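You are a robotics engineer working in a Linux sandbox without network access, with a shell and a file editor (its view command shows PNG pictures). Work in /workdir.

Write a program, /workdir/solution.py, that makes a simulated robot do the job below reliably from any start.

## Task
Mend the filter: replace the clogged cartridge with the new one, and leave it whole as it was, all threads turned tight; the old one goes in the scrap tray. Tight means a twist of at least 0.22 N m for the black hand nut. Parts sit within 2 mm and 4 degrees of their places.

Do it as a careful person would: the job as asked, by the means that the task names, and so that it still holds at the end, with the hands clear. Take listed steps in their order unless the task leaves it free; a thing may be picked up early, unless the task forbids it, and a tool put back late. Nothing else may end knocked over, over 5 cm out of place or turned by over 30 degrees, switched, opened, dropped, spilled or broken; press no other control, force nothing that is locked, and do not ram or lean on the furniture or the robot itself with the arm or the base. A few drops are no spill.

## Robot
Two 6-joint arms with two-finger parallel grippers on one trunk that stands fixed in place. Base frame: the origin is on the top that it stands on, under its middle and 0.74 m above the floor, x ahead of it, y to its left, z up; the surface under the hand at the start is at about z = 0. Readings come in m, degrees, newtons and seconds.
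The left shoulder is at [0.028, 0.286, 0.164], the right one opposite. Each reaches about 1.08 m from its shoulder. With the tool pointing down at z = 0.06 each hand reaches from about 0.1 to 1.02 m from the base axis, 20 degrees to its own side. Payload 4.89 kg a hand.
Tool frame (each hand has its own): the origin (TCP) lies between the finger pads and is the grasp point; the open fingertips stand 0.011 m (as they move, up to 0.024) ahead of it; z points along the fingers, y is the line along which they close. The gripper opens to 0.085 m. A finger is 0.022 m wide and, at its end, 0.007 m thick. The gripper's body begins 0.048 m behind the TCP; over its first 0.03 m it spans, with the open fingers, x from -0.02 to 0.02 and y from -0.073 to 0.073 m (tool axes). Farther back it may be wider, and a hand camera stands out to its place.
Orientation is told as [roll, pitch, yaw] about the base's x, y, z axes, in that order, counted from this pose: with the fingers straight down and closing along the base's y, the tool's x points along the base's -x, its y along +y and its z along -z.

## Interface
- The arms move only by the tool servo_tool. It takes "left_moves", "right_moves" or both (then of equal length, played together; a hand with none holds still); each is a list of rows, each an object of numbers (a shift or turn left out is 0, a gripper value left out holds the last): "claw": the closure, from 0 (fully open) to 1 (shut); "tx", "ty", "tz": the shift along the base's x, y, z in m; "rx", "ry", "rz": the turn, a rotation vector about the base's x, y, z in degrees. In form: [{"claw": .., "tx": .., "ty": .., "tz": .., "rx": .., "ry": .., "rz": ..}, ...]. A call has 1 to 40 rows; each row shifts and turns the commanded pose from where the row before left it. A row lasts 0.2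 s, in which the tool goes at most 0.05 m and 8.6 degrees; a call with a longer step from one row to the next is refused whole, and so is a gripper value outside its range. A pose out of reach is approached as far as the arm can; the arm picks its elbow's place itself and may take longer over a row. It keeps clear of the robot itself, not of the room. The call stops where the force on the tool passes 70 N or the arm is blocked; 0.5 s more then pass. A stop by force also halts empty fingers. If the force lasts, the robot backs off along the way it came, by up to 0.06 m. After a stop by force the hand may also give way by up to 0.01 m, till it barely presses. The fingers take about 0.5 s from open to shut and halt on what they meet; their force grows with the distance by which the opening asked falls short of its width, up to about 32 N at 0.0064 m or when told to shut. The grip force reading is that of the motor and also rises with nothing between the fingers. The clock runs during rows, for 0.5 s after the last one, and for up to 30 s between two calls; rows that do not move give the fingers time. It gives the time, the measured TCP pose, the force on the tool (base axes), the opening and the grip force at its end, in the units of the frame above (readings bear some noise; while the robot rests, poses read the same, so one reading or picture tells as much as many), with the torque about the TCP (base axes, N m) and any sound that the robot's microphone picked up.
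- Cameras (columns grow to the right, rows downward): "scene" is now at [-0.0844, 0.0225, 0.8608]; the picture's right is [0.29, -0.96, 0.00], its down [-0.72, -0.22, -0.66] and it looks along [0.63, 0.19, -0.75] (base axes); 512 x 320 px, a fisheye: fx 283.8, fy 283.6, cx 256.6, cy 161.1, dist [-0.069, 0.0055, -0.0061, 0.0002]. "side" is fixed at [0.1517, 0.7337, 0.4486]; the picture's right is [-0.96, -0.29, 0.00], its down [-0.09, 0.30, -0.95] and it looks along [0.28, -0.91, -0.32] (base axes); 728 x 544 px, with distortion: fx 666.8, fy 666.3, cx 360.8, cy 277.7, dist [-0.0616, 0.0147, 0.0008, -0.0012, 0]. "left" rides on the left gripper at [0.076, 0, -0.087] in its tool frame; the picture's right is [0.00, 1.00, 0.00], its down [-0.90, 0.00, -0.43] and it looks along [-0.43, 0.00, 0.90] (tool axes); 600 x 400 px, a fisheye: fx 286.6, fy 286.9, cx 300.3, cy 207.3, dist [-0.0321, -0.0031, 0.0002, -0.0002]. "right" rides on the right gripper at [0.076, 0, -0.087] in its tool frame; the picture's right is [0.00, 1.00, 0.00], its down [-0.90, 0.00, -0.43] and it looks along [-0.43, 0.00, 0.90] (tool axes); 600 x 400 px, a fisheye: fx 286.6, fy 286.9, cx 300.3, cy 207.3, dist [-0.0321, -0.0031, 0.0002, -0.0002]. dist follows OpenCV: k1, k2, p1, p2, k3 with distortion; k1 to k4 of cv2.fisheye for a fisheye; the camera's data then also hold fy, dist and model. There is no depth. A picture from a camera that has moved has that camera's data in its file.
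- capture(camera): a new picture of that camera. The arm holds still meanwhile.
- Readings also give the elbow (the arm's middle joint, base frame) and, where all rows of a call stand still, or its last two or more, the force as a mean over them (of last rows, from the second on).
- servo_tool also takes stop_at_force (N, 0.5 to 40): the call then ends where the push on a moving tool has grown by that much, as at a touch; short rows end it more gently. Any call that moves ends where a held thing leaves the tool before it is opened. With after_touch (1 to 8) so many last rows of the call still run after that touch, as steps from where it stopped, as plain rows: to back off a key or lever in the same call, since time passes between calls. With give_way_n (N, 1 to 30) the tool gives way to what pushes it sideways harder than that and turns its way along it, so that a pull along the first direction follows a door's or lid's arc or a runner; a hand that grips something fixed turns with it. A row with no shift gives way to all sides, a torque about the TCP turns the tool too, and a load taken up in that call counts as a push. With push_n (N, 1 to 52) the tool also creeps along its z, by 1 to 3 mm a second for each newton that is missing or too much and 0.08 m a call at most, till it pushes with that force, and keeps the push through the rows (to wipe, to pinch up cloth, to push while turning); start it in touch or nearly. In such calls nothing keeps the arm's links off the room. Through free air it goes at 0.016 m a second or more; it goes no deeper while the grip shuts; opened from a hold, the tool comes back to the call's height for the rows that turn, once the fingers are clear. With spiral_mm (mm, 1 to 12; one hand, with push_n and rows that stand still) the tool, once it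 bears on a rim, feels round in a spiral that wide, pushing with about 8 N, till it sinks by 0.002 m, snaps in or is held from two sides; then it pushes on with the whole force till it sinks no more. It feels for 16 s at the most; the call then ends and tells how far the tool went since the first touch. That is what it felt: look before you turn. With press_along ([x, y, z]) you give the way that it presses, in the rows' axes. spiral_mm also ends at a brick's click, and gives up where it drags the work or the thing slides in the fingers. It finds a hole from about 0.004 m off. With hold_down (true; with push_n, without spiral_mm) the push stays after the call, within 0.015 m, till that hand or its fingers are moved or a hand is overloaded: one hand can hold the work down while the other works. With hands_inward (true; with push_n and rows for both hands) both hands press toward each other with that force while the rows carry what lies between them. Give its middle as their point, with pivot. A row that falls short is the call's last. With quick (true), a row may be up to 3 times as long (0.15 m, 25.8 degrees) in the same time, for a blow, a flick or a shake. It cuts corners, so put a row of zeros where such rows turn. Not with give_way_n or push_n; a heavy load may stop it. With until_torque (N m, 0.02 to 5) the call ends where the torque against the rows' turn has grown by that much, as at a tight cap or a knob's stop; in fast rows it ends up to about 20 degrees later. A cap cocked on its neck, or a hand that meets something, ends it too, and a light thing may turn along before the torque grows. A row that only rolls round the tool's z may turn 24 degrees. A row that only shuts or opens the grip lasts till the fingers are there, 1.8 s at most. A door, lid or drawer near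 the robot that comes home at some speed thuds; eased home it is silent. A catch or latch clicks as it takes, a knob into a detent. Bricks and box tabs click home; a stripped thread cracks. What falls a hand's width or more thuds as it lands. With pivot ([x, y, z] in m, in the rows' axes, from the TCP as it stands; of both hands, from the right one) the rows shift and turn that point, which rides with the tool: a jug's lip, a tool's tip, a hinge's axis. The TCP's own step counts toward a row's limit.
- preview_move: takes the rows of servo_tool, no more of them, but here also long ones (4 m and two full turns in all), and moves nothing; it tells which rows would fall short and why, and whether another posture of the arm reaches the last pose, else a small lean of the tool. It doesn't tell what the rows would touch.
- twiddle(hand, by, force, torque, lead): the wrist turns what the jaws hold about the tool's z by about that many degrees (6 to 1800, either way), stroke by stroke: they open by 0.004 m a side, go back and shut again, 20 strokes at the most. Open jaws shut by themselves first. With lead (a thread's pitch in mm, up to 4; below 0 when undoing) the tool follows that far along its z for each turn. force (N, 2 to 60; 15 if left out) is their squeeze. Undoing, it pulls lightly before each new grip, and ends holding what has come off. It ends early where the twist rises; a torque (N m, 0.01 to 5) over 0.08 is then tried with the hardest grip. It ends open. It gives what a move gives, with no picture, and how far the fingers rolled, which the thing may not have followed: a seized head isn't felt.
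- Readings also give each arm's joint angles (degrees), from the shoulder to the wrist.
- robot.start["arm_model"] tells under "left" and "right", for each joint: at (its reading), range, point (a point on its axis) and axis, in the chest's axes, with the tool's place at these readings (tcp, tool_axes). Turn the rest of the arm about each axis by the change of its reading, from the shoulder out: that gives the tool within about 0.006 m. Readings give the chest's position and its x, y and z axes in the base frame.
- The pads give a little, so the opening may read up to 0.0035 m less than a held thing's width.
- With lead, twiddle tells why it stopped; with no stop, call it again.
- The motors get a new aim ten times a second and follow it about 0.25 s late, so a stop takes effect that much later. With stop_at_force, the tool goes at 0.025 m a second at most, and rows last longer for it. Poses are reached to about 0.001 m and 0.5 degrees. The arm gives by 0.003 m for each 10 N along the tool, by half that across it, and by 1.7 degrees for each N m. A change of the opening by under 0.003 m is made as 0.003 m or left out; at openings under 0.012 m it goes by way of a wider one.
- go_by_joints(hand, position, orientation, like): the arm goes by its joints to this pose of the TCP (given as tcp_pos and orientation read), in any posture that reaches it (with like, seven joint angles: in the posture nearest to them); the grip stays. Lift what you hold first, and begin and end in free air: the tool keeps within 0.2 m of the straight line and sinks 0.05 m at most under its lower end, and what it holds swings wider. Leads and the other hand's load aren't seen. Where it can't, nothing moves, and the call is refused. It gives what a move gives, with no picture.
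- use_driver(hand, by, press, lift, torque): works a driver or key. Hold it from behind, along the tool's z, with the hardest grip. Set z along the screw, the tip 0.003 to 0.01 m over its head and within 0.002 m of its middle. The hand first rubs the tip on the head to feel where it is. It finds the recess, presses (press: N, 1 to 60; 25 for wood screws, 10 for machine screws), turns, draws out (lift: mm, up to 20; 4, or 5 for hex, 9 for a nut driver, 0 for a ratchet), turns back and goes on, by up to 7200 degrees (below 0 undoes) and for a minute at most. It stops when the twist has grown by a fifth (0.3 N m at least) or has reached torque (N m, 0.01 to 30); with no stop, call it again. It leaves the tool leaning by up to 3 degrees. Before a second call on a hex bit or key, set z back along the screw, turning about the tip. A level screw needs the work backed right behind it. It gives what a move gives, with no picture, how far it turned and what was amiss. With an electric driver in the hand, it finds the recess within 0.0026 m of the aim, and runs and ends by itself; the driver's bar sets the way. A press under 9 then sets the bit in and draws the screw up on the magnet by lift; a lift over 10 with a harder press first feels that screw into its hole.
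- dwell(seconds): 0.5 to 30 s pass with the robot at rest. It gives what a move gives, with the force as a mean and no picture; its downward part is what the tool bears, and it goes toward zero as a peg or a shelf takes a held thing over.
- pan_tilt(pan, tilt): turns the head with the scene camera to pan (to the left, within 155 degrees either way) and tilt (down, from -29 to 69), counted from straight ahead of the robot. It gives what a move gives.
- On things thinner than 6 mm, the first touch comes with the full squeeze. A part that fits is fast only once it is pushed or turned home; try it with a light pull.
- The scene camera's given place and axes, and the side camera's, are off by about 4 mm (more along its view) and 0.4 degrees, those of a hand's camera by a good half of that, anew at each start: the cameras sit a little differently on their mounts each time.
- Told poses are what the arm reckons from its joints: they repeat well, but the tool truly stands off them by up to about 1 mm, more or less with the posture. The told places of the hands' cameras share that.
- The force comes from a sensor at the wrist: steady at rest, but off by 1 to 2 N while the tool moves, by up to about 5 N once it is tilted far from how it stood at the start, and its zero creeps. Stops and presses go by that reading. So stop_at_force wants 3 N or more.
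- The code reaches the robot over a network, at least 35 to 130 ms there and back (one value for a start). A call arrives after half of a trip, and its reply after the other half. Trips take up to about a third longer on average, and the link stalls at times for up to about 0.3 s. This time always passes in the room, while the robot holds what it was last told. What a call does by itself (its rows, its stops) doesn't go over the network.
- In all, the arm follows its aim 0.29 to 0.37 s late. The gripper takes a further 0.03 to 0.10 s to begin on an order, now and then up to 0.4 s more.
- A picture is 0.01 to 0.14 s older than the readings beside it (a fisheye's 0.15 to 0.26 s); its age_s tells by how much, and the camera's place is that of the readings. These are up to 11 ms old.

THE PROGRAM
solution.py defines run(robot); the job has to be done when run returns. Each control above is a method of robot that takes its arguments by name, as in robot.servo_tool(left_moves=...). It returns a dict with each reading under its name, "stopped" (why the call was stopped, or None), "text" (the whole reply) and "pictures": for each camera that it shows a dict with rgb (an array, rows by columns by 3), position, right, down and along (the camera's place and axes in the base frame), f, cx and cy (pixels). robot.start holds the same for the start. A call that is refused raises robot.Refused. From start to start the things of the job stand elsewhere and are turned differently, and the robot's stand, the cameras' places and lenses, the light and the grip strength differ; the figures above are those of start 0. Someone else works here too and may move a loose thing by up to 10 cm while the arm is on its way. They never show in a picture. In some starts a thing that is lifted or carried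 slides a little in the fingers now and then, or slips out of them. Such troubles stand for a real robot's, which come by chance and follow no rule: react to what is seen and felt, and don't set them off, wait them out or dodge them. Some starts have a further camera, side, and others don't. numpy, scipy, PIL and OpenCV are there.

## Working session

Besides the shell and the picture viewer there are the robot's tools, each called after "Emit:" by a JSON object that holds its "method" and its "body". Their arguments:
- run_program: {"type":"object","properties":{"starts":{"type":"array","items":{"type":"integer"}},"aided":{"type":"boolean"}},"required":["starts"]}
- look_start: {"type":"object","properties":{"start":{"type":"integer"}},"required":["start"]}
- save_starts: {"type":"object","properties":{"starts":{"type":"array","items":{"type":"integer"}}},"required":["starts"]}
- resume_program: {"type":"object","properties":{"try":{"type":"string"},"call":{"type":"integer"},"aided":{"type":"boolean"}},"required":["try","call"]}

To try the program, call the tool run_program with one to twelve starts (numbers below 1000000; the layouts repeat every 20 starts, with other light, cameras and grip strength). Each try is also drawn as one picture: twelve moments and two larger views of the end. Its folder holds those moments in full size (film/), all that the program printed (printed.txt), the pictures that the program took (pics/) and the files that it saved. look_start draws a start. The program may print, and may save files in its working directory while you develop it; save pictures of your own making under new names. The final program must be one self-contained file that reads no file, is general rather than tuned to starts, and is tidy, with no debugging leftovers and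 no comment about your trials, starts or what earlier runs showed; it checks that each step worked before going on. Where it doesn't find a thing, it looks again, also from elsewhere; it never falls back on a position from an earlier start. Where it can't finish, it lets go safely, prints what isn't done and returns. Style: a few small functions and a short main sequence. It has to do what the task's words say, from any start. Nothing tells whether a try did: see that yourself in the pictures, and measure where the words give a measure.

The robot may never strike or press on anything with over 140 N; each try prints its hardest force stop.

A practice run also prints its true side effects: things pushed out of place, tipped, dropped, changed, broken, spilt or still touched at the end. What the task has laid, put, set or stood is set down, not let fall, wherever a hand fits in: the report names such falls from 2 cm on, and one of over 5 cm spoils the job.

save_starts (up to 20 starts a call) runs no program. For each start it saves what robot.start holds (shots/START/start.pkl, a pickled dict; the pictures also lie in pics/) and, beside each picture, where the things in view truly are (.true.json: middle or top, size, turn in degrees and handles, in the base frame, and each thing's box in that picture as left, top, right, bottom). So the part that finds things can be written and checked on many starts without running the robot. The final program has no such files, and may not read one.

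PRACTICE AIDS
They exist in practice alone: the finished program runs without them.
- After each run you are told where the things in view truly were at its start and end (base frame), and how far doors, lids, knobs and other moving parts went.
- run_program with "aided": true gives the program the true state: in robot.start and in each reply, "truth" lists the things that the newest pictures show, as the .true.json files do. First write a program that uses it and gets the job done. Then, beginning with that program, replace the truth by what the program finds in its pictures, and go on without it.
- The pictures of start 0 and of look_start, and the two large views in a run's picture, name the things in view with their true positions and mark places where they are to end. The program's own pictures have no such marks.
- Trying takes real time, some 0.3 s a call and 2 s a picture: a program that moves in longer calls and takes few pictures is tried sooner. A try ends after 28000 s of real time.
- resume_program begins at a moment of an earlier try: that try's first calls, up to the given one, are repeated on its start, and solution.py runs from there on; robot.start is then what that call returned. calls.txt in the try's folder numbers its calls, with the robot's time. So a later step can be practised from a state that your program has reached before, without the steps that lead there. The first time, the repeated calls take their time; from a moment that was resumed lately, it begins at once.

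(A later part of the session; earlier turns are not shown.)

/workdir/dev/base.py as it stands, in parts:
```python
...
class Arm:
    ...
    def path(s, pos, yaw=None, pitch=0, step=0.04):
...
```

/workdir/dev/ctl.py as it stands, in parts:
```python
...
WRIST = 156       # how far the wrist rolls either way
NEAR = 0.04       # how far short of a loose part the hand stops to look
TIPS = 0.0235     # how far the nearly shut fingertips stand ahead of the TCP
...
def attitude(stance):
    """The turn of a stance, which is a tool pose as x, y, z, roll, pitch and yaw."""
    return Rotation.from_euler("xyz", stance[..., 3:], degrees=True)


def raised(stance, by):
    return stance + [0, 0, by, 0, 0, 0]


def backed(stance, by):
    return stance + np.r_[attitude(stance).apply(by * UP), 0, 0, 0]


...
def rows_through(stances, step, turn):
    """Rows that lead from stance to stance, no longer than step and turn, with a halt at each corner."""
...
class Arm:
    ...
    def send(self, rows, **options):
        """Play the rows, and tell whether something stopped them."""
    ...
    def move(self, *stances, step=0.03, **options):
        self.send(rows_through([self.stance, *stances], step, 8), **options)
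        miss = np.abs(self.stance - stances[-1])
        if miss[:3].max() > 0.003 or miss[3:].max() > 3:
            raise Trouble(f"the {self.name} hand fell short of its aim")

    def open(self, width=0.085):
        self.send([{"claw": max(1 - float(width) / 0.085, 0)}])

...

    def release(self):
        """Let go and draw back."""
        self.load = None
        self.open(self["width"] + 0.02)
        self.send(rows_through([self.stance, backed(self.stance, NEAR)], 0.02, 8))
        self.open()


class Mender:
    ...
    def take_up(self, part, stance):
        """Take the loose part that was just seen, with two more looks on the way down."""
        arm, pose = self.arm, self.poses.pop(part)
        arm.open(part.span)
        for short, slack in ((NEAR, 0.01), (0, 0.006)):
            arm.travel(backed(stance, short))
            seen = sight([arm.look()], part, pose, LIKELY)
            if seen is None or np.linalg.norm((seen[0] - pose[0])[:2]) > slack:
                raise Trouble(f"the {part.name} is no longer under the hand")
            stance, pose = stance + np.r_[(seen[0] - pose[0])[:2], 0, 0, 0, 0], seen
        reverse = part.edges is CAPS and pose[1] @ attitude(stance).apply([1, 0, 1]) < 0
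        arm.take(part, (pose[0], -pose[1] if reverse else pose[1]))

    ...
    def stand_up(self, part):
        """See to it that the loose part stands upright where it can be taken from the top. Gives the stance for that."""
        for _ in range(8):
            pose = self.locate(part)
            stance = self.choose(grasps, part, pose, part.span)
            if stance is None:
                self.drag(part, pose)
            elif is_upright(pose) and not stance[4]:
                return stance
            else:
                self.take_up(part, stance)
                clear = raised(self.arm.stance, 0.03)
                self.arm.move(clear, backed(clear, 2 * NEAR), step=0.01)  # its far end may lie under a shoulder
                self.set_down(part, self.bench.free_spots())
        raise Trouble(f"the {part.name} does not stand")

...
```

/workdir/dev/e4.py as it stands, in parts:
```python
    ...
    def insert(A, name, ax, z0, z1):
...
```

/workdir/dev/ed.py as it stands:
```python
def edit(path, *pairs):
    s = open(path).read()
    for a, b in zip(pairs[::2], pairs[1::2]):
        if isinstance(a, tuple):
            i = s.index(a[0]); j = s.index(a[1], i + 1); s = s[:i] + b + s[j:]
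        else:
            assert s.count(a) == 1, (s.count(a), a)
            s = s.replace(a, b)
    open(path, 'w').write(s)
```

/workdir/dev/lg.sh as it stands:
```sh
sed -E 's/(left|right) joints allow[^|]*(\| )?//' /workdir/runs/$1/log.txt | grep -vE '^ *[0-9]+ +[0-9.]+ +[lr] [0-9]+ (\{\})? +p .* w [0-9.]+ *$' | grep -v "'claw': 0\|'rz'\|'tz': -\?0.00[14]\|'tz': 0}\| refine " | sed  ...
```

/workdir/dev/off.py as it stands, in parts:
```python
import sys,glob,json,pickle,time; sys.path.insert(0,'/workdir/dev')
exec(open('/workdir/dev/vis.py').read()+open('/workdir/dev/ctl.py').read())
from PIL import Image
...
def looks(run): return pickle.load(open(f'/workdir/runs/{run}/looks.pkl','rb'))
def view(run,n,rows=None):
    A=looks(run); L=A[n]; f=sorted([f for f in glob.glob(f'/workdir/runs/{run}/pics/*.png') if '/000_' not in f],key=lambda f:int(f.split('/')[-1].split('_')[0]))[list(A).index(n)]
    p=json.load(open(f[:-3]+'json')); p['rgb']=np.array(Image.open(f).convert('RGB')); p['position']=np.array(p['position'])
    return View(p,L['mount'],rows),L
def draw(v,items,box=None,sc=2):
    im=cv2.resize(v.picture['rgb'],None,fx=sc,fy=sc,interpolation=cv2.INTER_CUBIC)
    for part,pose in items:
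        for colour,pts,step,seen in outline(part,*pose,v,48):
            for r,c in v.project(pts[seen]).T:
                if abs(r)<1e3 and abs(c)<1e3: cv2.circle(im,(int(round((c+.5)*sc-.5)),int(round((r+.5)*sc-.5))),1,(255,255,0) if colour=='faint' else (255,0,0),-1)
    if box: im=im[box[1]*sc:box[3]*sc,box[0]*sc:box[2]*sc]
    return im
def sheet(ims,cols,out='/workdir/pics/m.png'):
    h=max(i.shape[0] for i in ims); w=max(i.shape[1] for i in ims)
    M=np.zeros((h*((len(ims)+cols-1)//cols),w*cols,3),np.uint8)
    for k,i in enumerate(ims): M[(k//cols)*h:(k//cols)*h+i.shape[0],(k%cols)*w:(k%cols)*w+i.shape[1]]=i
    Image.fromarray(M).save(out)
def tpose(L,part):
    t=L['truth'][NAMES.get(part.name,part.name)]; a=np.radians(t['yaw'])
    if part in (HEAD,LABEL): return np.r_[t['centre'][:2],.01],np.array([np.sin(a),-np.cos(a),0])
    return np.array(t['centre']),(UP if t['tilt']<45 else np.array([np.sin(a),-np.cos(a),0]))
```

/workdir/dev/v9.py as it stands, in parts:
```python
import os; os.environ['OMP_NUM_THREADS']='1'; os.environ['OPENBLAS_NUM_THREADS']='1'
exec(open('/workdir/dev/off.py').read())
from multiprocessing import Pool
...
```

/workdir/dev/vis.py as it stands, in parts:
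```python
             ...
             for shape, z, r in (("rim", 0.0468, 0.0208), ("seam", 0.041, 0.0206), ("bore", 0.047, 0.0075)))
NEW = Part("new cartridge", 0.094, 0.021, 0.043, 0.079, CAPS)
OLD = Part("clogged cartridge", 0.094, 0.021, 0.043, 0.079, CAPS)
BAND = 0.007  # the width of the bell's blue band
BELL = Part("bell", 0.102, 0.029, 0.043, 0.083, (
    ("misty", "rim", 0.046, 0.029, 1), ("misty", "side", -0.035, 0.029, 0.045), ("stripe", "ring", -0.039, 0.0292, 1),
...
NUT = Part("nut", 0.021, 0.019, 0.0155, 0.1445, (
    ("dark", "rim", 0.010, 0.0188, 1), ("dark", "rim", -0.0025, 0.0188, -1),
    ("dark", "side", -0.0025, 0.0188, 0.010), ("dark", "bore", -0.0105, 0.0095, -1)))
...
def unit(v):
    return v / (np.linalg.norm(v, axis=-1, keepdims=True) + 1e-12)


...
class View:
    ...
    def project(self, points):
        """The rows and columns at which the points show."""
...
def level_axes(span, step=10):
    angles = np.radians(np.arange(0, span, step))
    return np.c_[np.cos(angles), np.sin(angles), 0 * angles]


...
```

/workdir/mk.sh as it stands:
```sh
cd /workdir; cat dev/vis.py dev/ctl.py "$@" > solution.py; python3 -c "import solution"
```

```bash
cd /workdir && cat > /tmp/e.py <<'EOF'
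import sys; sys.path.insert(0,'/workdir/dev')
from ed import edit
edit('/workdir/dev/vis.py',
'"new cartridge", 0.094, 0.021, 0.043', '"new cartridge", 0.094, 0.021, 0.035',
'"clogged cartridge", 0.094, 0.021, 0.043', '"clogged cartridge", 0.094, 0.021, 0.035',
'"bell", 0.102, 0.029, 0.043', '"bell", 0.102, 0.029, 0.033')
edit('/workdir/dev/ctl.py',
"NEAR = 0.04       #", "NEAR = 0.045      #",
"stance + np.r_[(seen[0] - pose[0])[:2], 0, 0, 0, 0], seen", "stance + np.r_[seen[0] - pose[0], 0, 0, 0], seen",
'''                clear = raised(self.arm.stance, 0.03)
                self.arm.move(clear, backed(clear, 2 * NEAR), step=0.01)  # its far end may lie under a shoulder
''', '''                self.arm.back_out(0.08, lift=0.03)  # its far end may lie under a shoulder
''',
'''    def release(self):
        """Let go and draw back."""
''', '''    def back_out(self, by, lift=0):
        clear = raised(self.stance, lift)
        self.send(rows_through([self.stance, clear, backed(clear, by)], 0.015, 8))

    def release(self):
''',
"        self.send(rows_through([self.stance, backed(self.stance, NEAR)], 0.02, 8))\n", "        self.back_out(NEAR)\n",
)
EOF
python3 /tmp/e.py; cp dev/vis.py dev/vis_019.py; cp dev/ctl.py dev/ctl_019.py; sh mk.sh dev/hooks.py
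```

```text
(no output)
```

Emit:
{"method": "run_program", "body": {"starts": [2,24,25,105,108,115,116,123,127,131], "aided": true}}

```text
start 2: the program ran to its end; ended at 1500 s after 620 calls; force stops 0; side effects: none; picture: runs/019_start2/film.png
truly, at the start (base frame, m): water filter head middle [0.236, -0.066, 0.076], turned -61.0 degrees; new cartridge middle [0.373, 0.081, 0.057], turned 47.0 degrees; clear filter bell middle [0.236, -0.066, 0.083], turned -61.0 degrees; black hand nut middle [0.236, -0.066, 0.144], turned -61.0 degrees; clogged cartridge middle [0.236, -0.066, 0.079], turned -61.0 degrees; scrap tray top [0.371, -0.302, 0.003], turned -63.0 degrees; water filter leaflet middle [0.614, 0.093, 0.133], turned -94.0 degrees; tall coffee glass middle [0.485, -0.67, 0.066], turned -90.0 degrees; glass holder middle [0.39, -0.647, 0.035], turned -90.0 degrees; white serving board middle [0.365, -0.65, 0.005], turned -90.0 degrees; small green board middle [0.34, 0.16, 0.005], turned -90.0 degrees
truly, at the end (base frame, m): water filter head middle [0.236, -0.066, 0.076], turned -61.0 degrees; new cartridge middle [0.236, -0.066, 0.079], turned 164.0 degrees; clear filter bell middle [0.236, -0.066, 0.083], turned 88.0 degrees; black hand nut middle [0.114, -0.008, 0.011], turned -152.0 degrees; clogged cartridge middle [0.37, -0.3, 0.051], turned -60.0 degrees; scrap tray top [0.371, -0.302, 0.003], turned -63.0 degrees; water filter leaflet middle [0.614, 0.093, 0.133], turned -94.0 degrees
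Setback: the nut slipped out of the fingers.
Setback: the nut is no longer under the hand.
Setback: the fingers missed the nut.
Setback: the nut slipped out of the fingers.
Setback: the new cartridge slipped out of the fingers.
Setback: the nut is no longer under the hand.
Setback: the nut is no longer under the hand.
Setback: the nut is no longer under the hand.
Setback: the nut is no longer under the hand.
Setback: the nut is no longer under the hand.
Setback: the nut is no longer under the hand.
Setback: the nut is no longer under the hand.
Setback: the nut is no longer under the hand.
Setback: the nut is no longer under the hand.
Setback: the nut is no longer under the hand.
Not done: screw the nut tight; make sure that the clogged cartridge is still in the tray.

start 24: the program ran to its end; ended at 714 s after 350 calls; force stops 0; side effects: none; picture: runs/019_start24/film.png
truly, at the start (base frame, m): water filter head middle [0.208, -0.032, 0.076], turned -111.0 degrees; new cartridge middle [0.215, 0.195, 0.057], turned 139.0 degrees; clear filter bell middle [0.208, -0.032, 0.083], turned -111.0 degrees; black hand nut middle [0.208, -0.032, 0.144], turned -111.0 degrees; clogged cartridge middle [0.208, -0.032, 0.079], turned -111.0 degrees; scrap tray top [0.286, -0.22, 0.003], turned -103.0 degrees; water filter leaflet middle [0.551, 0.04, 0.133], turned -85.0 degrees; small green board middle [0.284, 0.218, 0.005], turned -75.0 degrees; tall coffee glass middle [0.435, -0.62, 0.066], turned -90.0 degrees
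truly, at the end (base frame, m): water filter head middle [0.209, -0.032, 0.076], turned -111.0 degrees; new cartridge middle [0.208, -0.031, 0.079], turned -34.0 degrees; clear filter bell middle [0.209, -0.031, 0.083], turned 73.0 degrees; black hand nut middle [0.209, -0.032, 0.145], turned 8.0 degrees; clogged cartridge middle [0.285, -0.219, 0.051], turned -89.0 degrees; scrap tray top [0.286, -0.22, 0.003], turned -103.0 degrees
The nut took a twist of 0.34 N m.
The filter is mended.

start 25: the program ran to its end; ended at 872 s after 435 calls; force stops 0; side effects: none; picture: runs/019_start25/film.png
truly, at the start (base frame, m): water filter head middle [0.332, 0.096, 0.076], turned -83.0 degrees; new cartridge middle [0.141, 0.197, 0.021], turned -12.0 degrees; clear filter bell middle [0.332, 0.096, 0.083], turned -83.0 degrees; black hand nut middle [0.332, 0.096, 0.144], turned -83.0 degrees; clogged cartridge middle [0.332, 0.096, 0.079], turned -83.0 degrees; scrap tray top [0.345, -0.083, 0.003], turned -95.0 degrees; water filter leaflet middle [0.608, 0.137, 0.133], turned -92.0 degrees; small green board middle [0.34, 0.31, 0.005], turned -90.0 degrees; scrap tray middle [0.345, -0.083, 0.015], turned -95.0 degrees
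truly, at the end (base frame, m): water filter head middle [0.332, 0.094, 0.076], turned -89.0 degrees; new cartridge middle [0.333, 0.093, 0.079], turned 158.0 degrees; clear filter bell middle [0.333, 0.093, 0.083], turned -114.0 degrees; black hand nut middle [0.332, 0.094, 0.145], turned -34.0 degrees; clogged cartridge middle [0.345, -0.081, 0.051], turned -91.0 degrees; scrap tray top [0.345, -0.083, 0.003], turned -95.0 degrees; tall coffee glass middle [0.485, -0.52, 0.066], turned -90.0 degrees; water filter leaflet middle [0.608, 0.137, 0.133], turned -92.0 degrees; glass holder middle [0.39, -0.497, 0.035], turned -90.0 degrees
Setback: the bell is no longer under the hand.
Setback: the bell slipped out of the fingers.
The nut took a twist of 0.33 N m.
The filter is mended.

start 105: the program ran to its end; ended at 791 s after 404 calls; force stops 0; side effects: none; picture: runs/019_start105/film.png
truly, at the start (base frame, m): water filter head middle [0.332, 0.096, 0.076], turned -83.0 degrees; new cartridge middle [0.141, 0.197, 0.021], turned -12.0 degrees; clear filter bell middle [0.332, 0.096, 0.083], turned -83.0 degrees; black hand nut middle [0.332, 0.096, 0.144], turned -83.0 degrees; clogged cartridge middle [0.332, 0.096, 0.079], turned -83.0 degrees; scrap tray top [0.345, -0.083, 0.003], turned -95.0 degrees; water filter leaflet middle [0.608, 0.137, 0.133], turned -92.0 degrees; small green board middle [0.34, 0.31, 0.005], turned -90.0 degrees; scrap tray middle [0.345, -0.083, 0.015], turned -95.0 degrees
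truly, at the end (base frame, m): water filter head middle [0.332, 0.096, 0.076], turned -83.0 degrees; new cartridge middle [0.332, 0.096, 0.079], turned 164.0 degrees; clear filter bell middle [0.333, 0.096, 0.083], turned 98.0 degrees; black hand nut middle [0.332, 0.096, 0.145], turned -25.0 degrees; clogged cartridge middle [0.343, -0.082, 0.051], turned -90.0 degrees; scrap tray top [0.345, -0.083, 0.003], turned -95.0 degrees; tall coffee glass middle [0.485, -0.52, 0.066], turned -90.0 degrees; water filter leaflet middle [0.608, 0.137, 0.133], turned -92.0 degrees; glass holder middle [0.39, -0.497, 0.035], turned -90.0 degrees
The nut took a twist of 0.33 N m.
The filter is mended.

start 108: the program ran to its end; ended at 872 s after 441 calls; force stops 0; side effects: none; picture: runs/019_start108/film.png
truly, at the start (base frame, m): water filter head middle [0.411, 0.025, 0.076], turned -123.0 degrees; new cartridge middle [0.248, 0.099, 0.021], turned -4.0 degrees; clear filter bell middle [0.411, 0.025, 0.083], turned -123.0 degrees; black hand nut middle [0.411, 0.025, 0.144], turned -123.0 degrees; clogged cartridge middle [0.411, 0.025, 0.079], turned -123.0 degrees; scrap tray top [0.37, -0.205, 0.003], turned -107.0 degrees; water filter leaflet middle [0.618, 0.138, 0.133], turned -92.0 degrees; small green board middle [0.337, 0.252, 0.005], turned -96.0 degrees; scrap tray middle [0.37, -0.205, 0.015], turned -107.0 degrees
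truly, at the end (base frame, m): water filter head middle [0.411, 0.025, 0.076], turned -123.0 degrees; new cartridge middle [0.41, 0.025, 0.079], turned -33.0 degrees; clear filter bell middle [0.411, 0.025, 0.083], turned 45.0 degrees; black hand nut middle [0.411, 0.025, 0.145], turned 82.0 degrees; clogged cartridge middle [0.367, -0.203, 0.051], turned -121.0 degrees; scrap tray top [0.37, -0.205, 0.003], turned -107.0 degrees; water filter leaflet middle [0.618, 0.138, 0.133], turned -92.0 degrees; tall coffee glass middle [0.485, -0.57, 0.066], turned -90.0 degrees
Setback: the new cartridge slipped out of the fingers.
Setback: the bell is no longer under the hand.
The nut took a twist of 0.38 N m.
The filter is mended.

start 115: the program ran to its end; ended at 749 s after 374 calls; force stops 0; side effects: none; picture: runs/019_start115/film.png
truly, at the start (base frame, m): water filter head middle [0.238, 0.026, 0.076], turned -106.0 degrees; new cartridge middle [0.275, 0.244, 0.057], turned -152.0 degrees; clear filter bell middle [0.238, 0.026, 0.083], turned -106.0 degrees; black hand nut middle [0.238, 0.026, 0.144], turned -106.0 degrees; clogged cartridge middle [0.238, 0.026, 0.079], turned -106.0 degrees; scrap tray top [0.349, -0.176, 0.003], turned -110.0 degrees; water filter leaflet middle [0.599, 0.094, 0.133], turned -89.0 degrees; small green board middle [0.328, 0.253, 0.005], turned -67.0 degrees; scrap tray middle [0.349, -0.176, 0.015], turned -110.0 degrees
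truly, at the end (base frame, m): water filter head middle [0.238, 0.026, 0.076], turned -106.0 degrees; new cartridge middle [0.238, 0.026, 0.079], turned 102.0 degrees; clear filter bell middle [0.238, 0.027, 0.083], turned -69.0 degrees; black hand nut middle [0.238, 0.026, 0.145], turned 82.0 degrees; clogged cartridge middle [0.348, -0.177, 0.051], turned -90.0 degrees; scrap tray top [0.349, -0.176, 0.003], turned -110.0 degrees; tall coffee glass middle [0.485, -0.57, 0.066], turned -90.0 degrees; water filter leaflet middle [0.599, 0.094, 0.133], turned -89.0 degrees
Setback: the bell is no longer under the hand.
The nut took a twist of 0.37 N m.
The filter is mended.

start 116: the program ran to its end; ended at 707 s after 360 calls; force stops 0; side effects: none; picture: runs/019_start116/film.png
truly, at the start (base frame, m): water filter head middle [0.334, 0.105, 0.076], turned -59.0 degrees; new cartridge middle [0.329, 0.267, 0.057], turned 68.0 degrees; clear filter bell middle [0.334, 0.105, 0.083], turned -59.0 degrees; black hand nut middle [0.334, 0.105, 0.144], turned -59.0 degrees; clogged cartridge middle [0.334, 0.105, 0.079], turned -59.0 degrees; scrap tray top [0.333, -0.152, 0.003], turned -102.0 degrees; water filter leaflet middle [0.555, 0.097, 0.133], turned -93.0 degrees; scrap tray middle [0.333, -0.152, 0.015], turned -102.0 degrees
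truly, at the end (base frame, m): water filter head middle [0.334, 0.105, 0.076], turned -59.0 degrees; new cartridge middle [0.333, 0.105, 0.079], turned 10.0 degrees; clear filter bell middle [0.333, 0.105, 0.083], turned -178.0 degrees; black hand nut middle [0.334, 0.105, 0.145], turned 112.0 degrees; clogged cartridge middle [0.333, -0.153, 0.051], turned -60.0 degrees; scrap tray top [0.333, -0.152, 0.003], turned -102.0 degrees; tall coffee glass middle [0.435, -0.52, 0.066], turned -90.0 degrees; water filter leaflet middle [0.555, 0.097, 0.133], turned -93.0 degrees
The nut took a twist of 0.33 N m.
The filter is mended.

start 123: the program ran to its end; ended at 730 s after 354 calls; force stops 0; side effects: none; picture: runs/019_start123/film.png
truly, at the start (base frame, m): water filter head middle [0.264, 0.037, 0.076], turned -87.0 degrees; new cartridge middle [0.32, 0.246, 0.057], turned -22.0 degrees; clear filter bell middle [0.264, 0.037, 0.083], turned -87.0 degrees; black hand nut middle [0.264, 0.037, 0.144], turned -87.0 degrees; clogged cartridge middle [0.264, 0.037, 0.079], turned -87.0 degrees; scrap tray top [0.323, -0.19, 0.003], turned -84.0 degrees; water filter leaflet middle [0.552, 0.1, 0.133], turned -93.0 degrees; scrap tray middle [0.323, -0.19, 0.015], turned -84.0 degrees
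truly, at the end (base frame, m): water filter head middle [0.264, 0.037, 0.076], turned -87.0 degrees; new cartridge middle [0.264, 0.037, 0.079], turned -109.0 degrees; clear filter bell middle [0.265, 0.036, 0.083], turned 93.0 degrees; black hand nut middle [0.264, 0.037, 0.145], turned 51.0 degrees; clogged cartridge middle [0.322, -0.19, 0.051], turned -90.0 degrees; scrap tray top [0.323, -0.19, 0.003], turned -84.0 degrees; water filter leaflet middle [0.552, 0.1, 0.133], turned -93.0 degrees; tall coffee glass middle [0.435, -0.57, 0.066], turned -90.0 degrees
The nut took a twist of 0.43 N m.
The filter is mended.

start 127: the program ran to its end; ended at 674 s after 354 calls; force stops 0; side effects: none; picture: runs/019_start127/film.png
truly, at the start (base frame, m): water filter head middle [0.404, 0.003, 0.076], turned -107.0 degrees; new cartridge middle [0.39, 0.173, 0.057], turned 77.0 degrees; clear filter bell middle [0.404, 0.003, 0.083], turned -107.0 degrees; black hand nut middle [0.404, 0.003, 0.144], turned -107.0 degrees; clogged cartridge middle [0.404, 0.003, 0.079], turned -107.0 degrees; scrap tray top [0.338, -0.225, 0.003], turned -74.0 degrees; water filter leaflet middle [0.619, 0.046, 0.133], turned -88.0 degrees; scrap tray middle [0.338, -0.225, 0.015], turned -74.0 degrees; small green board middle [0.346, 0.213, 0.005], turned -97.0 degrees
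truly, at the end (base frame, m): water filter head middle [0.405, 0.003, 0.076], turned -106.0 degrees; new cartridge middle [0.405, 0.004, 0.079], turned 121.0 degrees; clear filter bell middle [0.406, 0.004, 0.083], turned 74.0 degrees; black hand nut middle [0.405, 0.003, 0.145], turned -160.0 degrees; clogged cartridge middle [0.336, -0.225, 0.051], turned -90.0 degrees; scrap tray top [0.338, -0.225, 0.003], turned -74.0 degrees
The nut took a twist of 0.38 N m.
The filter is mended.

start 131: the program ran to its end; ended at 703 s after 365 calls; force stops 0; side effects: none; picture: runs/019_start131/film.png
truly, at the start (base frame, m): water filter head middle [0.352, 0.073, 0.076], turned -73.0 degrees; new cartridge middle [0.289, 0.292, 0.057], turned 24.0 degrees; clear filter bell middle [0.352, 0.073, 0.083], turned -73.0 degrees; black hand nut middle [0.352, 0.073, 0.144], turned -73.0 degrees; clogged cartridge middle [0.352, 0.073, 0.079], turned -73.0 degrees; scrap tray top [0.327, -0.144, 0.003], turned -112.0 degrees; water filter leaflet middle [0.544, 0.189, 0.133], turned -89.0 degrees; scrap tray middle [0.327, -0.144, 0.015], turned -112.0 degrees
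truly, at the end (base frame, m): water filter head middle [0.352, 0.073, 0.076], turned -73.0 degrees; new cartridge middle [0.351, 0.073, 0.079], turned -50.0 degrees; clear filter bell middle [0.352, 0.073, 0.083], turned 107.0 degrees; black hand nut middle [0.352, 0.073, 0.145], turned 81.0 degrees; clogged cartridge middle [0.326, -0.145, 0.051], turned -59.0 degrees; scrap tray top [0.327, -0.144, 0.003], turned -112.0 degrees; water filter leaflet middle [0.544, 0.189, 0.133], turned -89.0 degrees; tall coffee glass middle [0.435, -0.52, 0.066], turned -90.0 degrees
The nut took a twist of 0.34 N m.
The filter is mended.
```

```bash
cd /workdir && grep -H "leant" runs/019*/log.txt | cut -c1-250; sh dev/lg.sh 019_start2 | sed -n '/> set_down nut/,/> remove bell/p' | awk '!($3=="match" && $5<0.42 && $0!~/ERR \[ ?-?[0-9]\./)' | cut -c1-220 | head -90; echo ......; sh dev/lg.sh 019_start2 | sed -n '/> fasten/,$p' | awk '!($3=="match" && $5<0.42 && $0!~/ERR \[ ?-?[0-9]\./)' | cut -c1-200 | head -50
```

```text
 116 229.7 > set_down nut
 118 232.6 l 10 p [160.3 79.8 194.1] [0.0, 0.1, 90.0] F [0.1, -1.0, -0.1] w 0.0 the held thing left the tool; the commanded pose is now the measured one
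 118 232.6 !! Trouble('the nut slipped out of the fingers') [160.3 79.8 194.1 0.0 0.1 90.0] 
 118 232.6 > recover
 122 238.9 > remove nut
 122 238.9 > stand_up nut
 122 238.9 > locate nut
 122 238.9 > survey
 128 248.6 leaflet 0 None
 128 248.6 match nut 0.82 [148.0 162.2 9.5] ERR [-1.0 7.2 -9.5] tilt 90
 128 248.6 match nut 0.56 [161.5 148.8 12.5] ERR [12.5 -6.2 -6.5] tilt 90
 128 248.6 match nut 0.53 [399.4 85.1 16.3] ERR [250.4 -69.9 -2.7] tilt 90
 128 248.6 match nut 0.00 [148.0 163.6 15.6] ax (0, -90) ERR [-1.0 8.6 -3.4] tilt 90
 128 248.6 match nut 0.77 [148.1 163.0 19.1] ax (-84, 1) ERR [-0.9 8.0 0.1] tilt 90
 128 248.6 match nut 0.71 [148.9 155.5 20.3] ax (96, -2) ERR [-0.1 0.5 1.3] tilt 90
 128 248.6 match nut 0.67 [146.3 165.1 17.5] ax (-66, 1) ERR [-2.7 10.1 -1.5] tilt 90
 128 248.6 match nut 0.47 [153.8 155.7 20.4] ax (11, 1) ERR [4.8 0.7 1.4] tilt 90
 128 248.6 search nut 3 18.8s
 131 275.2 match nut 0.68 [144.5 162.0 8.7] ERR [ -4.5 7.0 -10.3] tilt 90
 134 278.3 match nut 0.69 [144.4 161.9 7.9] ERR [ -4.6 6.9 -11.1] tilt 90
 135 278.3 > take_up nut
 138 290.1 l 28 saf6 p [116.6 145.8 60.7] [-0.2, 35.1, -149.8] F [-0.2, 0.3, -1.4] w 0.054 
 140 291.1 match nut 0.51 [149.7 158.1 8.6] ERR [ 0.7 3.1 -10.4] tilt 90
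 142 295.9 l 10 saf6 p [143.3 154.8 24.3] [-0.3, 35.0, -150.3] F [0.0, 0.7, -1.1] w 0.054 
 144 296.9 match nut 0.37 [149.3 159.1 9.7] ERR [ 0.3 4.1 -9.3] tilt 90
 144 296.9 !! Trouble('the nut is no longer under the hand') [ 143.3 154.7 24.3 -0.3 35.0 -150.3] 
 144 296.9 > recover
 147 301.3 > remove nut
 147 301.3 > stand_up nut
 147 301.3 > locate nut
 147 301.3 > survey
 153 314.4 leaflet 0 None
 153 314.4 match nut 0.78 [148.0 161.9 9.6] ERR [-1.0 6.9 -9.4] tilt 90
 153 314.4 match nut 0.56 [161.8 149.1 13.4] ERR [12.8 -5.9 -5.6] tilt 90
 153 314.4 match nut 0.55 [398.3 84.6 18.4] ERR [249.3 -70.4 -0.6] tilt 90
 153 314.4 match nut 0.00 [148.0 163.3 15.1] ax (0, -90) ERR [-1.0 8.3 -3.9] tilt 90
 153 314.4 match nut 0.76 [148.1 162.9 19.3] ax (-85, 1) ERR [-0.9 7.9 0.3] tilt 90
 153 314.4 match nut 0.68 [148.9 155.4 20.2] ax (96, -1) ERR [-0.1 0.4 1.2] tilt 90
 153 314.4 match nut 0.55 [157.3 155.3 14.9] ax (148, 0) ERR [ 8.3 0.3 -4.1] tilt 90
 153 314.4 match nut 0.56 [151.0 159.7 14.4] ax (-32, 0) ERR [ 2.0 4.7 -4.6] tilt 90
 153 314.4 search nut 3 21.5s
 156 343.7 match nut 0.73 [144.5 162.2 8.6] ERR [ -4.5 7.2 -10.4] tilt 90
 159 346.7 match nut 0.71 [144.0 161.9 7.6] ERR [ -5.0 6.9 -11.4] tilt 90
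 160 346.7 > take_up nut
 163 358.6 l 28 saf6 p [116.1 146.3 61.0] [0.3, 35.1, -149.9] F [0.7, 0.3, -0.6] w 0.054 
 165 359.6 match nut 0.51 [149.1 157.4 10.2] ERR [ 0.1 2.4 -8.8] tilt 90
 167 364.2 l 9 saf6 p [143.0 154.1 26.3] [0.2, 35.0, -149.9] F [-0.3, 0.3, -0.2] w 0.054 
 169 365.2 match nut 0.44 [148.7 162.7 10.4] ERR [-0.3 7.7 -8.6] tilt 90
 170 366.8 l 1 {'claw': 1} p [142.9 154.0 26.3] [0.2, 35.0, -149.9] F [-0.2, 0.5, -0.4] w 0.0213 
 170 366.8 !! Trouble('the fingers missed the nut') [ 142.9 154.0 26.3 0.2 35.0 -149.9] 
 170 366.8 > recover
 173 371.5 > remove nut
 173 371.5 > stand_up nut
 173 371.5 > locate nut
 173 371.5 > survey
 179 384.6 leaflet 0 None
 179 384.6 match nut 0.73 [164.3 166.0 15.5] ERR [ 0.3 -0.0 -3.5] tilt 90
 179 384.6 match nut 0.50 [400.5 83.1 16.0] ERR [236.5 -82.9 -3.0] tilt 90
 179 384.6 match nut 0.00 [165.7 165.1 17.2] ax (0, -90) ERR [ 1.7 -0.9 -1.8] tilt 90
 179 384.6 match nut 0.75 [159.6 173.0 18.3] ax (-58, 1) ERR [-4.4 7.0 -0.7] tilt 90
 179 384.6 match nut 0.68 [163.4 166.7 18.9] ax (121, -2) ERR [-0.6 0.7 -0.1] tilt 90
 179 384.6 match nut 0.69 [161.3 170.6 20.8] ax (-72, 2) ERR [-2.7 4.6 1.8] tilt 90
 179 384.6 match nut 0.54 [171.2 163.9 18.5] ax (19, 5) ERR [ 7.2 -2.1 -0.5] tilt 90
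 179 384.6 search nut 2 20.6s
 182 413.2 match nut 0.77 [159.8 173.7 17.2] ax (-58, 1) ERR [-4.2 7.7 -1.8] tilt 90
 183 413.2 > take_up nut
 186 426.9 l 27 saf6 p [186.4 132.6 65.0] [0.1, 45.5, -57.4] F [-0.8, -1.9, -0.1] w 0.0543 
 188 427.9 match nut 0.77 [160.1 173.3 18.9] ax (-59, 2) ERR [-3.9 7.3 -0.1] tilt 90
 190 432.5 l 9 saf6 p [170.0 157.4 34.5] [-0.3, 45.1, -58.1] F [-0.8, -2.0, -0.5] w 0.0543 
 192 433.5 match nut 0.72 [159.8 173.8 19.9] ax (-59, -1) ERR [-4.2 7.8 0.9] tilt 90
 193 435.8 l 1 {'claw': 1} p [170.0 157.4 34.5] [-0.3, 45.1, -58.2] F [-0.9, -1.9, -0.6] w 0.0375 
 194 438.5 > set_down nut
 197 451.3 l 27 saf6 p [145.0 79.3 59.0] [0.2, -45.8, -0.1] F [0.4, 1.7, -1.5] w 0.0375 
 199 452.2 hold nut [0.71, 0.6, 0.7, 0.31, 0.21, 0.75, 0.5, 0.75, 0.66, 0.34] [ -3.3 0.0 -24.0] [41.2 -0.0] -> [ -1.7 0.9 -24.8] [41.2 -0.0] | [161.5 80.3 40.4] ax [ 0.1 -0.2] ERR [ 0.5 1.3 -7.6] tilt 179
 201 457.5 l 14 saf4 p [142.8 79.5 23.9] [-0.4, -46.3, 0.3] F [0.7, 1.3, -0.6] w 0.0375 TOUCH
 204 461.8 > locate nut
 207 470.7 match nut 0.00 [160.1 79.8 7.2] ERR [ 2.1 1.8 -3.8] tilt 180
 207 470.7 > survey
 213 482.5 leaflet 0 None
 213 482.5 match nut 0.00 [157.8 79.3 5.1] ERR [-0.2 1.3 -5.9] tilt 180
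 213 482.5 match nut 0.52 [401.0 85.0 16.7] ERR [243.0 7.0 5.7] tilt 180
 213 482.5 match nut 0.52 [205.6 -40.7 10.9] ERR [ 47.6 -118.7 -0.1] tilt 180
 213 482.5 match nut 1.00 [157.7 79.4 11.1] ax (0, -90) ERR [-0.3 1.4 0.1] tilt 180
 213 482.5 match nut 0.59 [155.3 69.0 15.7] ax (68, 1) ERR [-2.7 -9.0 4.7] tilt 180
 213 482.5 match nut 0.59 [157.9 76.4 16.3] ax (-92, 0) ERR [-0.1 -1.6 5.3] tilt 180
 213 482.5 match nut 0.59 [162.6 70.1 11.9] ax (119, 2) ERR [ 4.6 -7.9 0.9] tilt 180
 213 482.5 match nut 0.59 [157.5 79.5 12.4] ax (-65, 1) ERR [-0.5 1.5 1.4] tilt 180
 213 482.5 search nut 3 19.9s
 216 510.3 match nut 1.00 [158.8 79.8 11.6] ax (0, -90) ERR [0.8 1.8 0.6] tilt 180
 217 510.3 preview: (row 6: the arm would meet the robot's body; short by 0.0 m and 18.0 d
......
 442 945.6 > fasten nut
 442 945.6 > stand_up nut
 442 945.6 > locate nut
 445 952.3 match nut 0.99 [125.9 77.2 10.4] ERR [-1.1 0.2 -0.6] tilt 0
 448 955.4 match nut 0.99 [125.8 77.3 9.9] ERR [-1.2 0.3 -1.1] tilt 0
 449 955.4 > take_up nut
 452 965.5 r 26 saf6 p [125.5 77.4 71.6] [0.1, -0.1, 179.7] F [-0.3, -0.4, 0.2] w 0.054 
 454 966.5 match nut 0.20 [110.1 78.5 10.0] ERR [-3.9 86.5 -1.0] tilt 0
 454 966.5 !! Trouble('the nut is no longer under the hand') [125.5 77.4 71.7 0.1 -0.1 179.7] 
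 454 966.5 > recover
 457 970.9 > fasten nut
 457 970.9 > stand_up nut
 457 970.9 > locate nut
 457 970.9 > survey
 463 983.1 match nut 0.94 [113.3 -6.8 10.0] ERR [-0.7 1.2 -1.0] tilt 0
 463 983.1 match nut 0.00 [113.1 -7.0 16.2] ax (0, -90) ERR [-0.9 1.0 5.2] tilt 0
 463 983.1 match nut 0.56 [114.5 -9.1 16.1] ax (-70, -1) ERR [ 0.5 -1.1 5.1] tilt 0
 463 983.1 match nut 0.55 [114.9 -10.5 17.6] ax (108, 0) ERR [ 0.9 -2.5 6.6] tilt 0
 463 983.1 match nut 0.47 [ 446.4 -332.5 19.5] ax (126, -1) ERR [ 332.4 -324.5 8.5] tilt 0
 463 983.1 match nut 0.51 [114.4 -5.3 19.9] ax (-104, -1) ERR [0.4 2.7 8.9] tilt 0
 463 983.1 search nut 2 20.1s
 466 1011.5 match nut 0.98 [113.2 -7.1 10.0] ERR [-0.8 0.9 -1.0] tilt 0
 467 1011.5 > take_up nut
 470 1025.4 r 26 saf6 p [112.4 -7.5 70.0] [0.0, -0.1, 0.0] F [-0.4, -0.9, 0.1] w 0.054 
 472 1026.4 match nut 0.23 [119.6 -9.6 10.3] ERR [ 5.6 -1.6 -0.7] tilt 0
 472 1026.4 !! Trouble('the nut is no longer under the hand') [112.4 -7.4 70.0 0.0 -0.1 0.0] 
 472 1026.4 > recover
 475 1031.1 > fasten nut
 475 1031.1 > stand_up nut
 475 1031.1 > locate nut
 475 1031.1 > survey
 481 1040.6 match nut 0.94 [113.0 -6.5 10.0] ERR [-1.0 1.5 -1.0] tilt 0
 481 1040.6 match nut 0.00 [112.9 -6.7 16.5] ax (0, -90) ERR [-1.1 1.3 5.5] tilt 0
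 481 1040.6 match nut 0.54 [114.7 -10.7 20.4] ax (99, 0) ERR [ 0.7 -2.7 9.4] tilt 0
 481 1040.6 match nut 0.54 [113.9 -5.1 20.7] ax (-82, -1) ERR [-0.1 2.9 9.7] tilt 0
 481 1040.6 match nut 0.47 [ 446.8 -332.6 19.6] ax (128, -2) ERR [ 332.8 -324.6 8.6] tilt 0
 481 1040.6 match nut 0.44 [ 450.3 -329.7 17.3] ax (176, 1) ERR [ 336.3 -321.7 6.3] tilt 0
 481 1040.6 search nut 2 20.7s
 484 1069.3 match nut 0.98 [113.9 -7.1 10.9] ERR [-0.1 0.9 -0.1] tilt 0
 485 1069.3 > take_up nut
 488 1083.2 r 26 saf6 p [114.3 -6.3 72.6] [0.1, 0.0, 0.0] F [-0.2, -0.7, 0.4] w 0.054 
 490 1084.1 match nut 0.25 [112.9 -10.2 11.0] ERR [-1.1 -2.2 0.0] tilt 0
 490 1084.1 !! Trouble('the nut is no longer under the hand') [114.3 -6.2 72.8 0.1 0.0 0.0] 
 490 1084.1 > recover
 493 1088.8 > fasten nut
 493 1088.8 > stand_up nut
 493 1088.8 > locate nut
 493 1088.8 > survey
 499 1098.3 match nut 0.94 [113.1 -6.5 10.4] ERR [-0.9 1.5 -0.6] tilt 0
 499 1098.3 match nut 0.00 [112.9 -6.7 16.8] ax (0, -90) ERR [-1.1 1.3 5.8] tilt 0
```

```bash
cd /workdir && cat > /tmp/a.py <<'EOF'
exec(open('/workdir/dev/off.py').read())
ims=[]
for n in (466,472,134,140,182,188):
    v,L=view('019_start2',n); p=tpose(L,NUT); r,c=v.project(p[0]).astype(int)
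    h=150 if n in (472,140,188) else 50; r=int(np.clip(r,h,400-h))
    ims+= [draw(v,[],(c-h,r-h,c+h,r+h),300//h)]
sheet(ims,3)
EOF
python3 /tmp/a.py
```

```text
(no output)
```

View /workdir/pics/m.png

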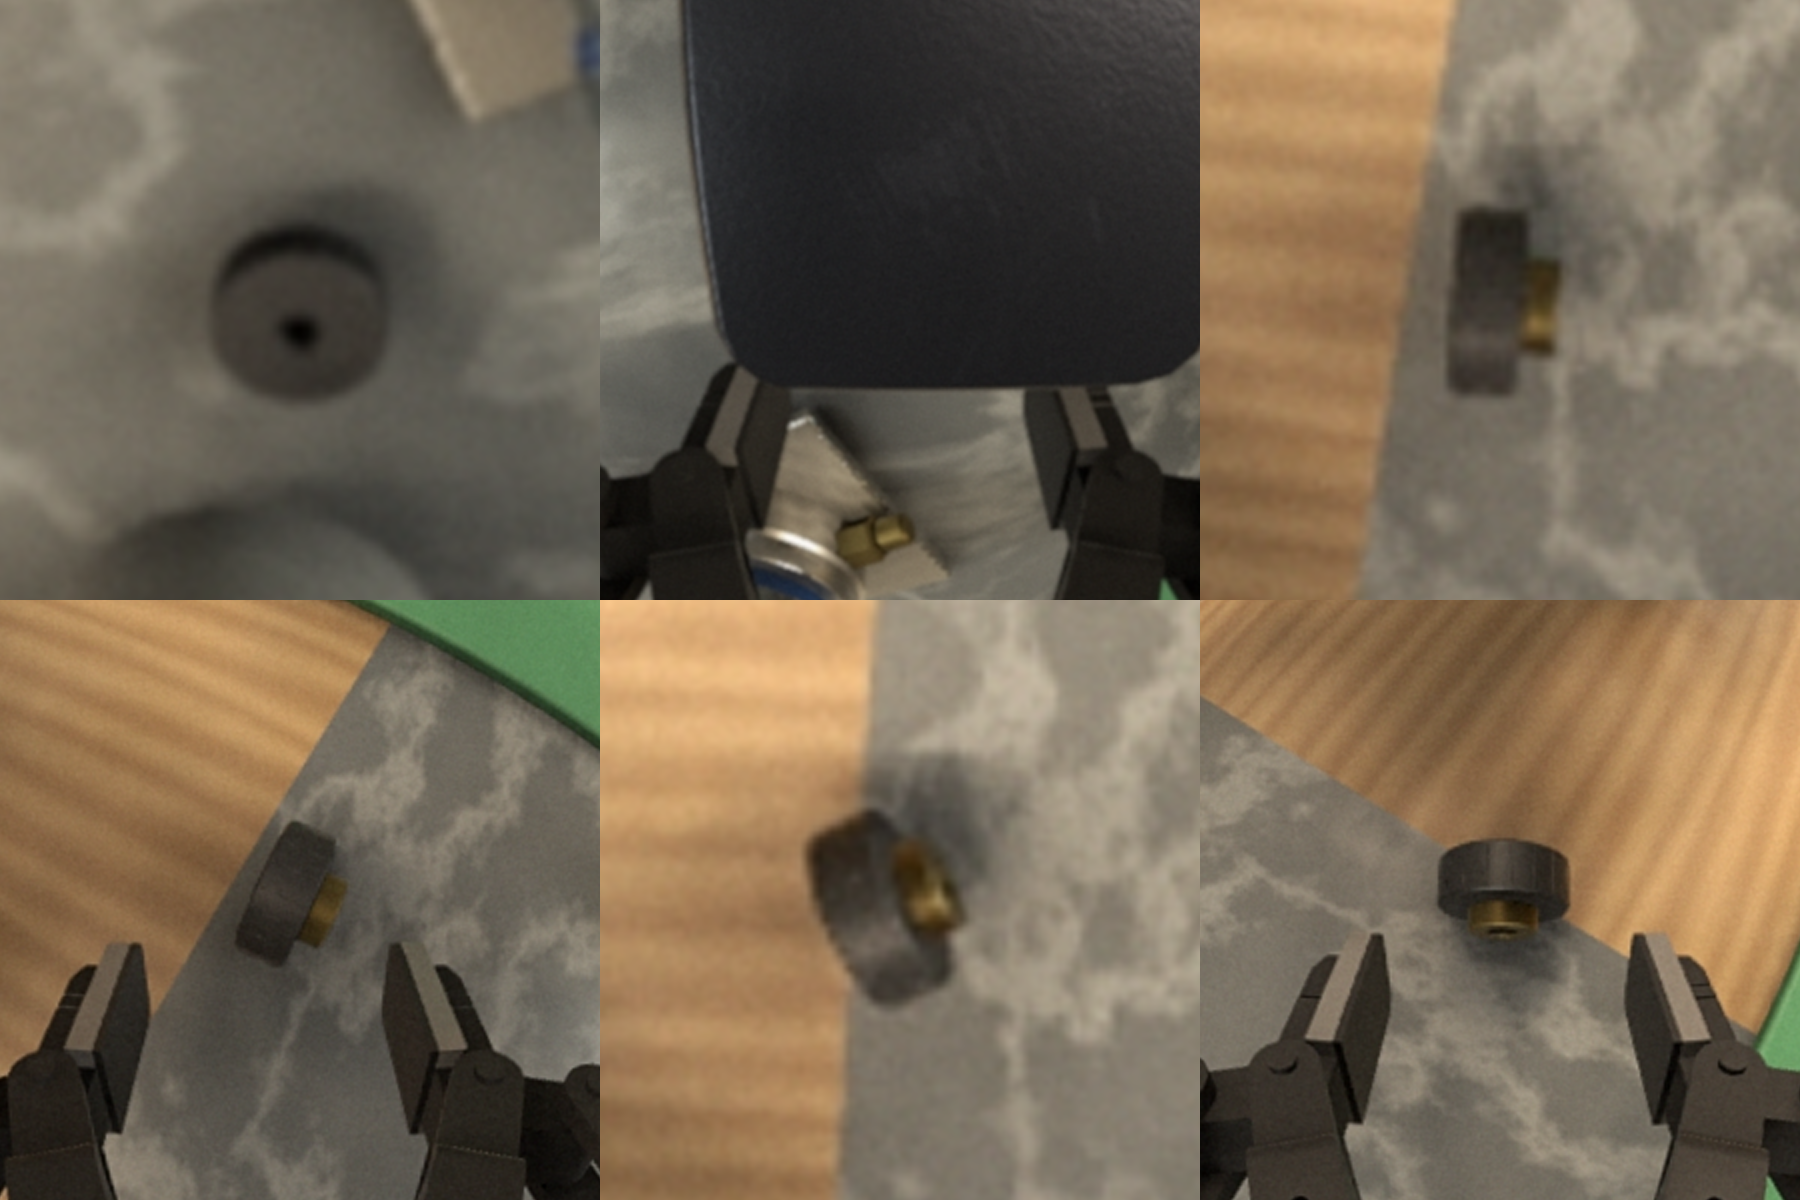

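```bash
cd /workdir && cat > /tmp/a.py <<'EOF'
exec(open('/workdir/dev/off.py').read())
ims=[]; C=[]
for run in ('019_start2','018_start116','016_start17','017_start110'):
  for n,L in looks(run).items():
    s=L['stance']; R=attitude(s); eye=s[:3]+R.apply([-.076,0,.087]); al=R.apply([.43,0,-.9]); d=np.array([0,0,.08])-eye
    C.append((unit(d)@(al+R.apply([-.3,0,-.15])),run,n,eye))
got=[]
for c,run,n,eye in sorted(C,key=lambda c:-c[0]):
    if all(np.linalg.norm(eye-e)>.17 for e in got) and len(got)<4:
        got.append(eye); v,L=view(run,n); im=draw(v,[],None,2)[:700,150:1050]; im=np.ascontiguousarray(im); print(run,n,eye*1000)
        for z in (0,.1,.2):
            for r,cc in v.project(np.array([.03,0,z])+.06*level_axes(360)).T:
                if abs(r)<1e3 and abs(cc)<1e3: cv2.circle(im,(int(cc*2-150),int(r*2)),2,(255,int(z*1200),0),-1)
        ims.append(im)
sheet(ims,2)
EOF
python3 /tmp/a.py
```

```text
016_start17 166 [141.3 -86.0 171.2]
019_start2 257 [216.6  76.2 178.2]
016_start17 154 [185.2 140.4 467.2]
019_start2 6 [ 183.9 -140.6  467.7]
```

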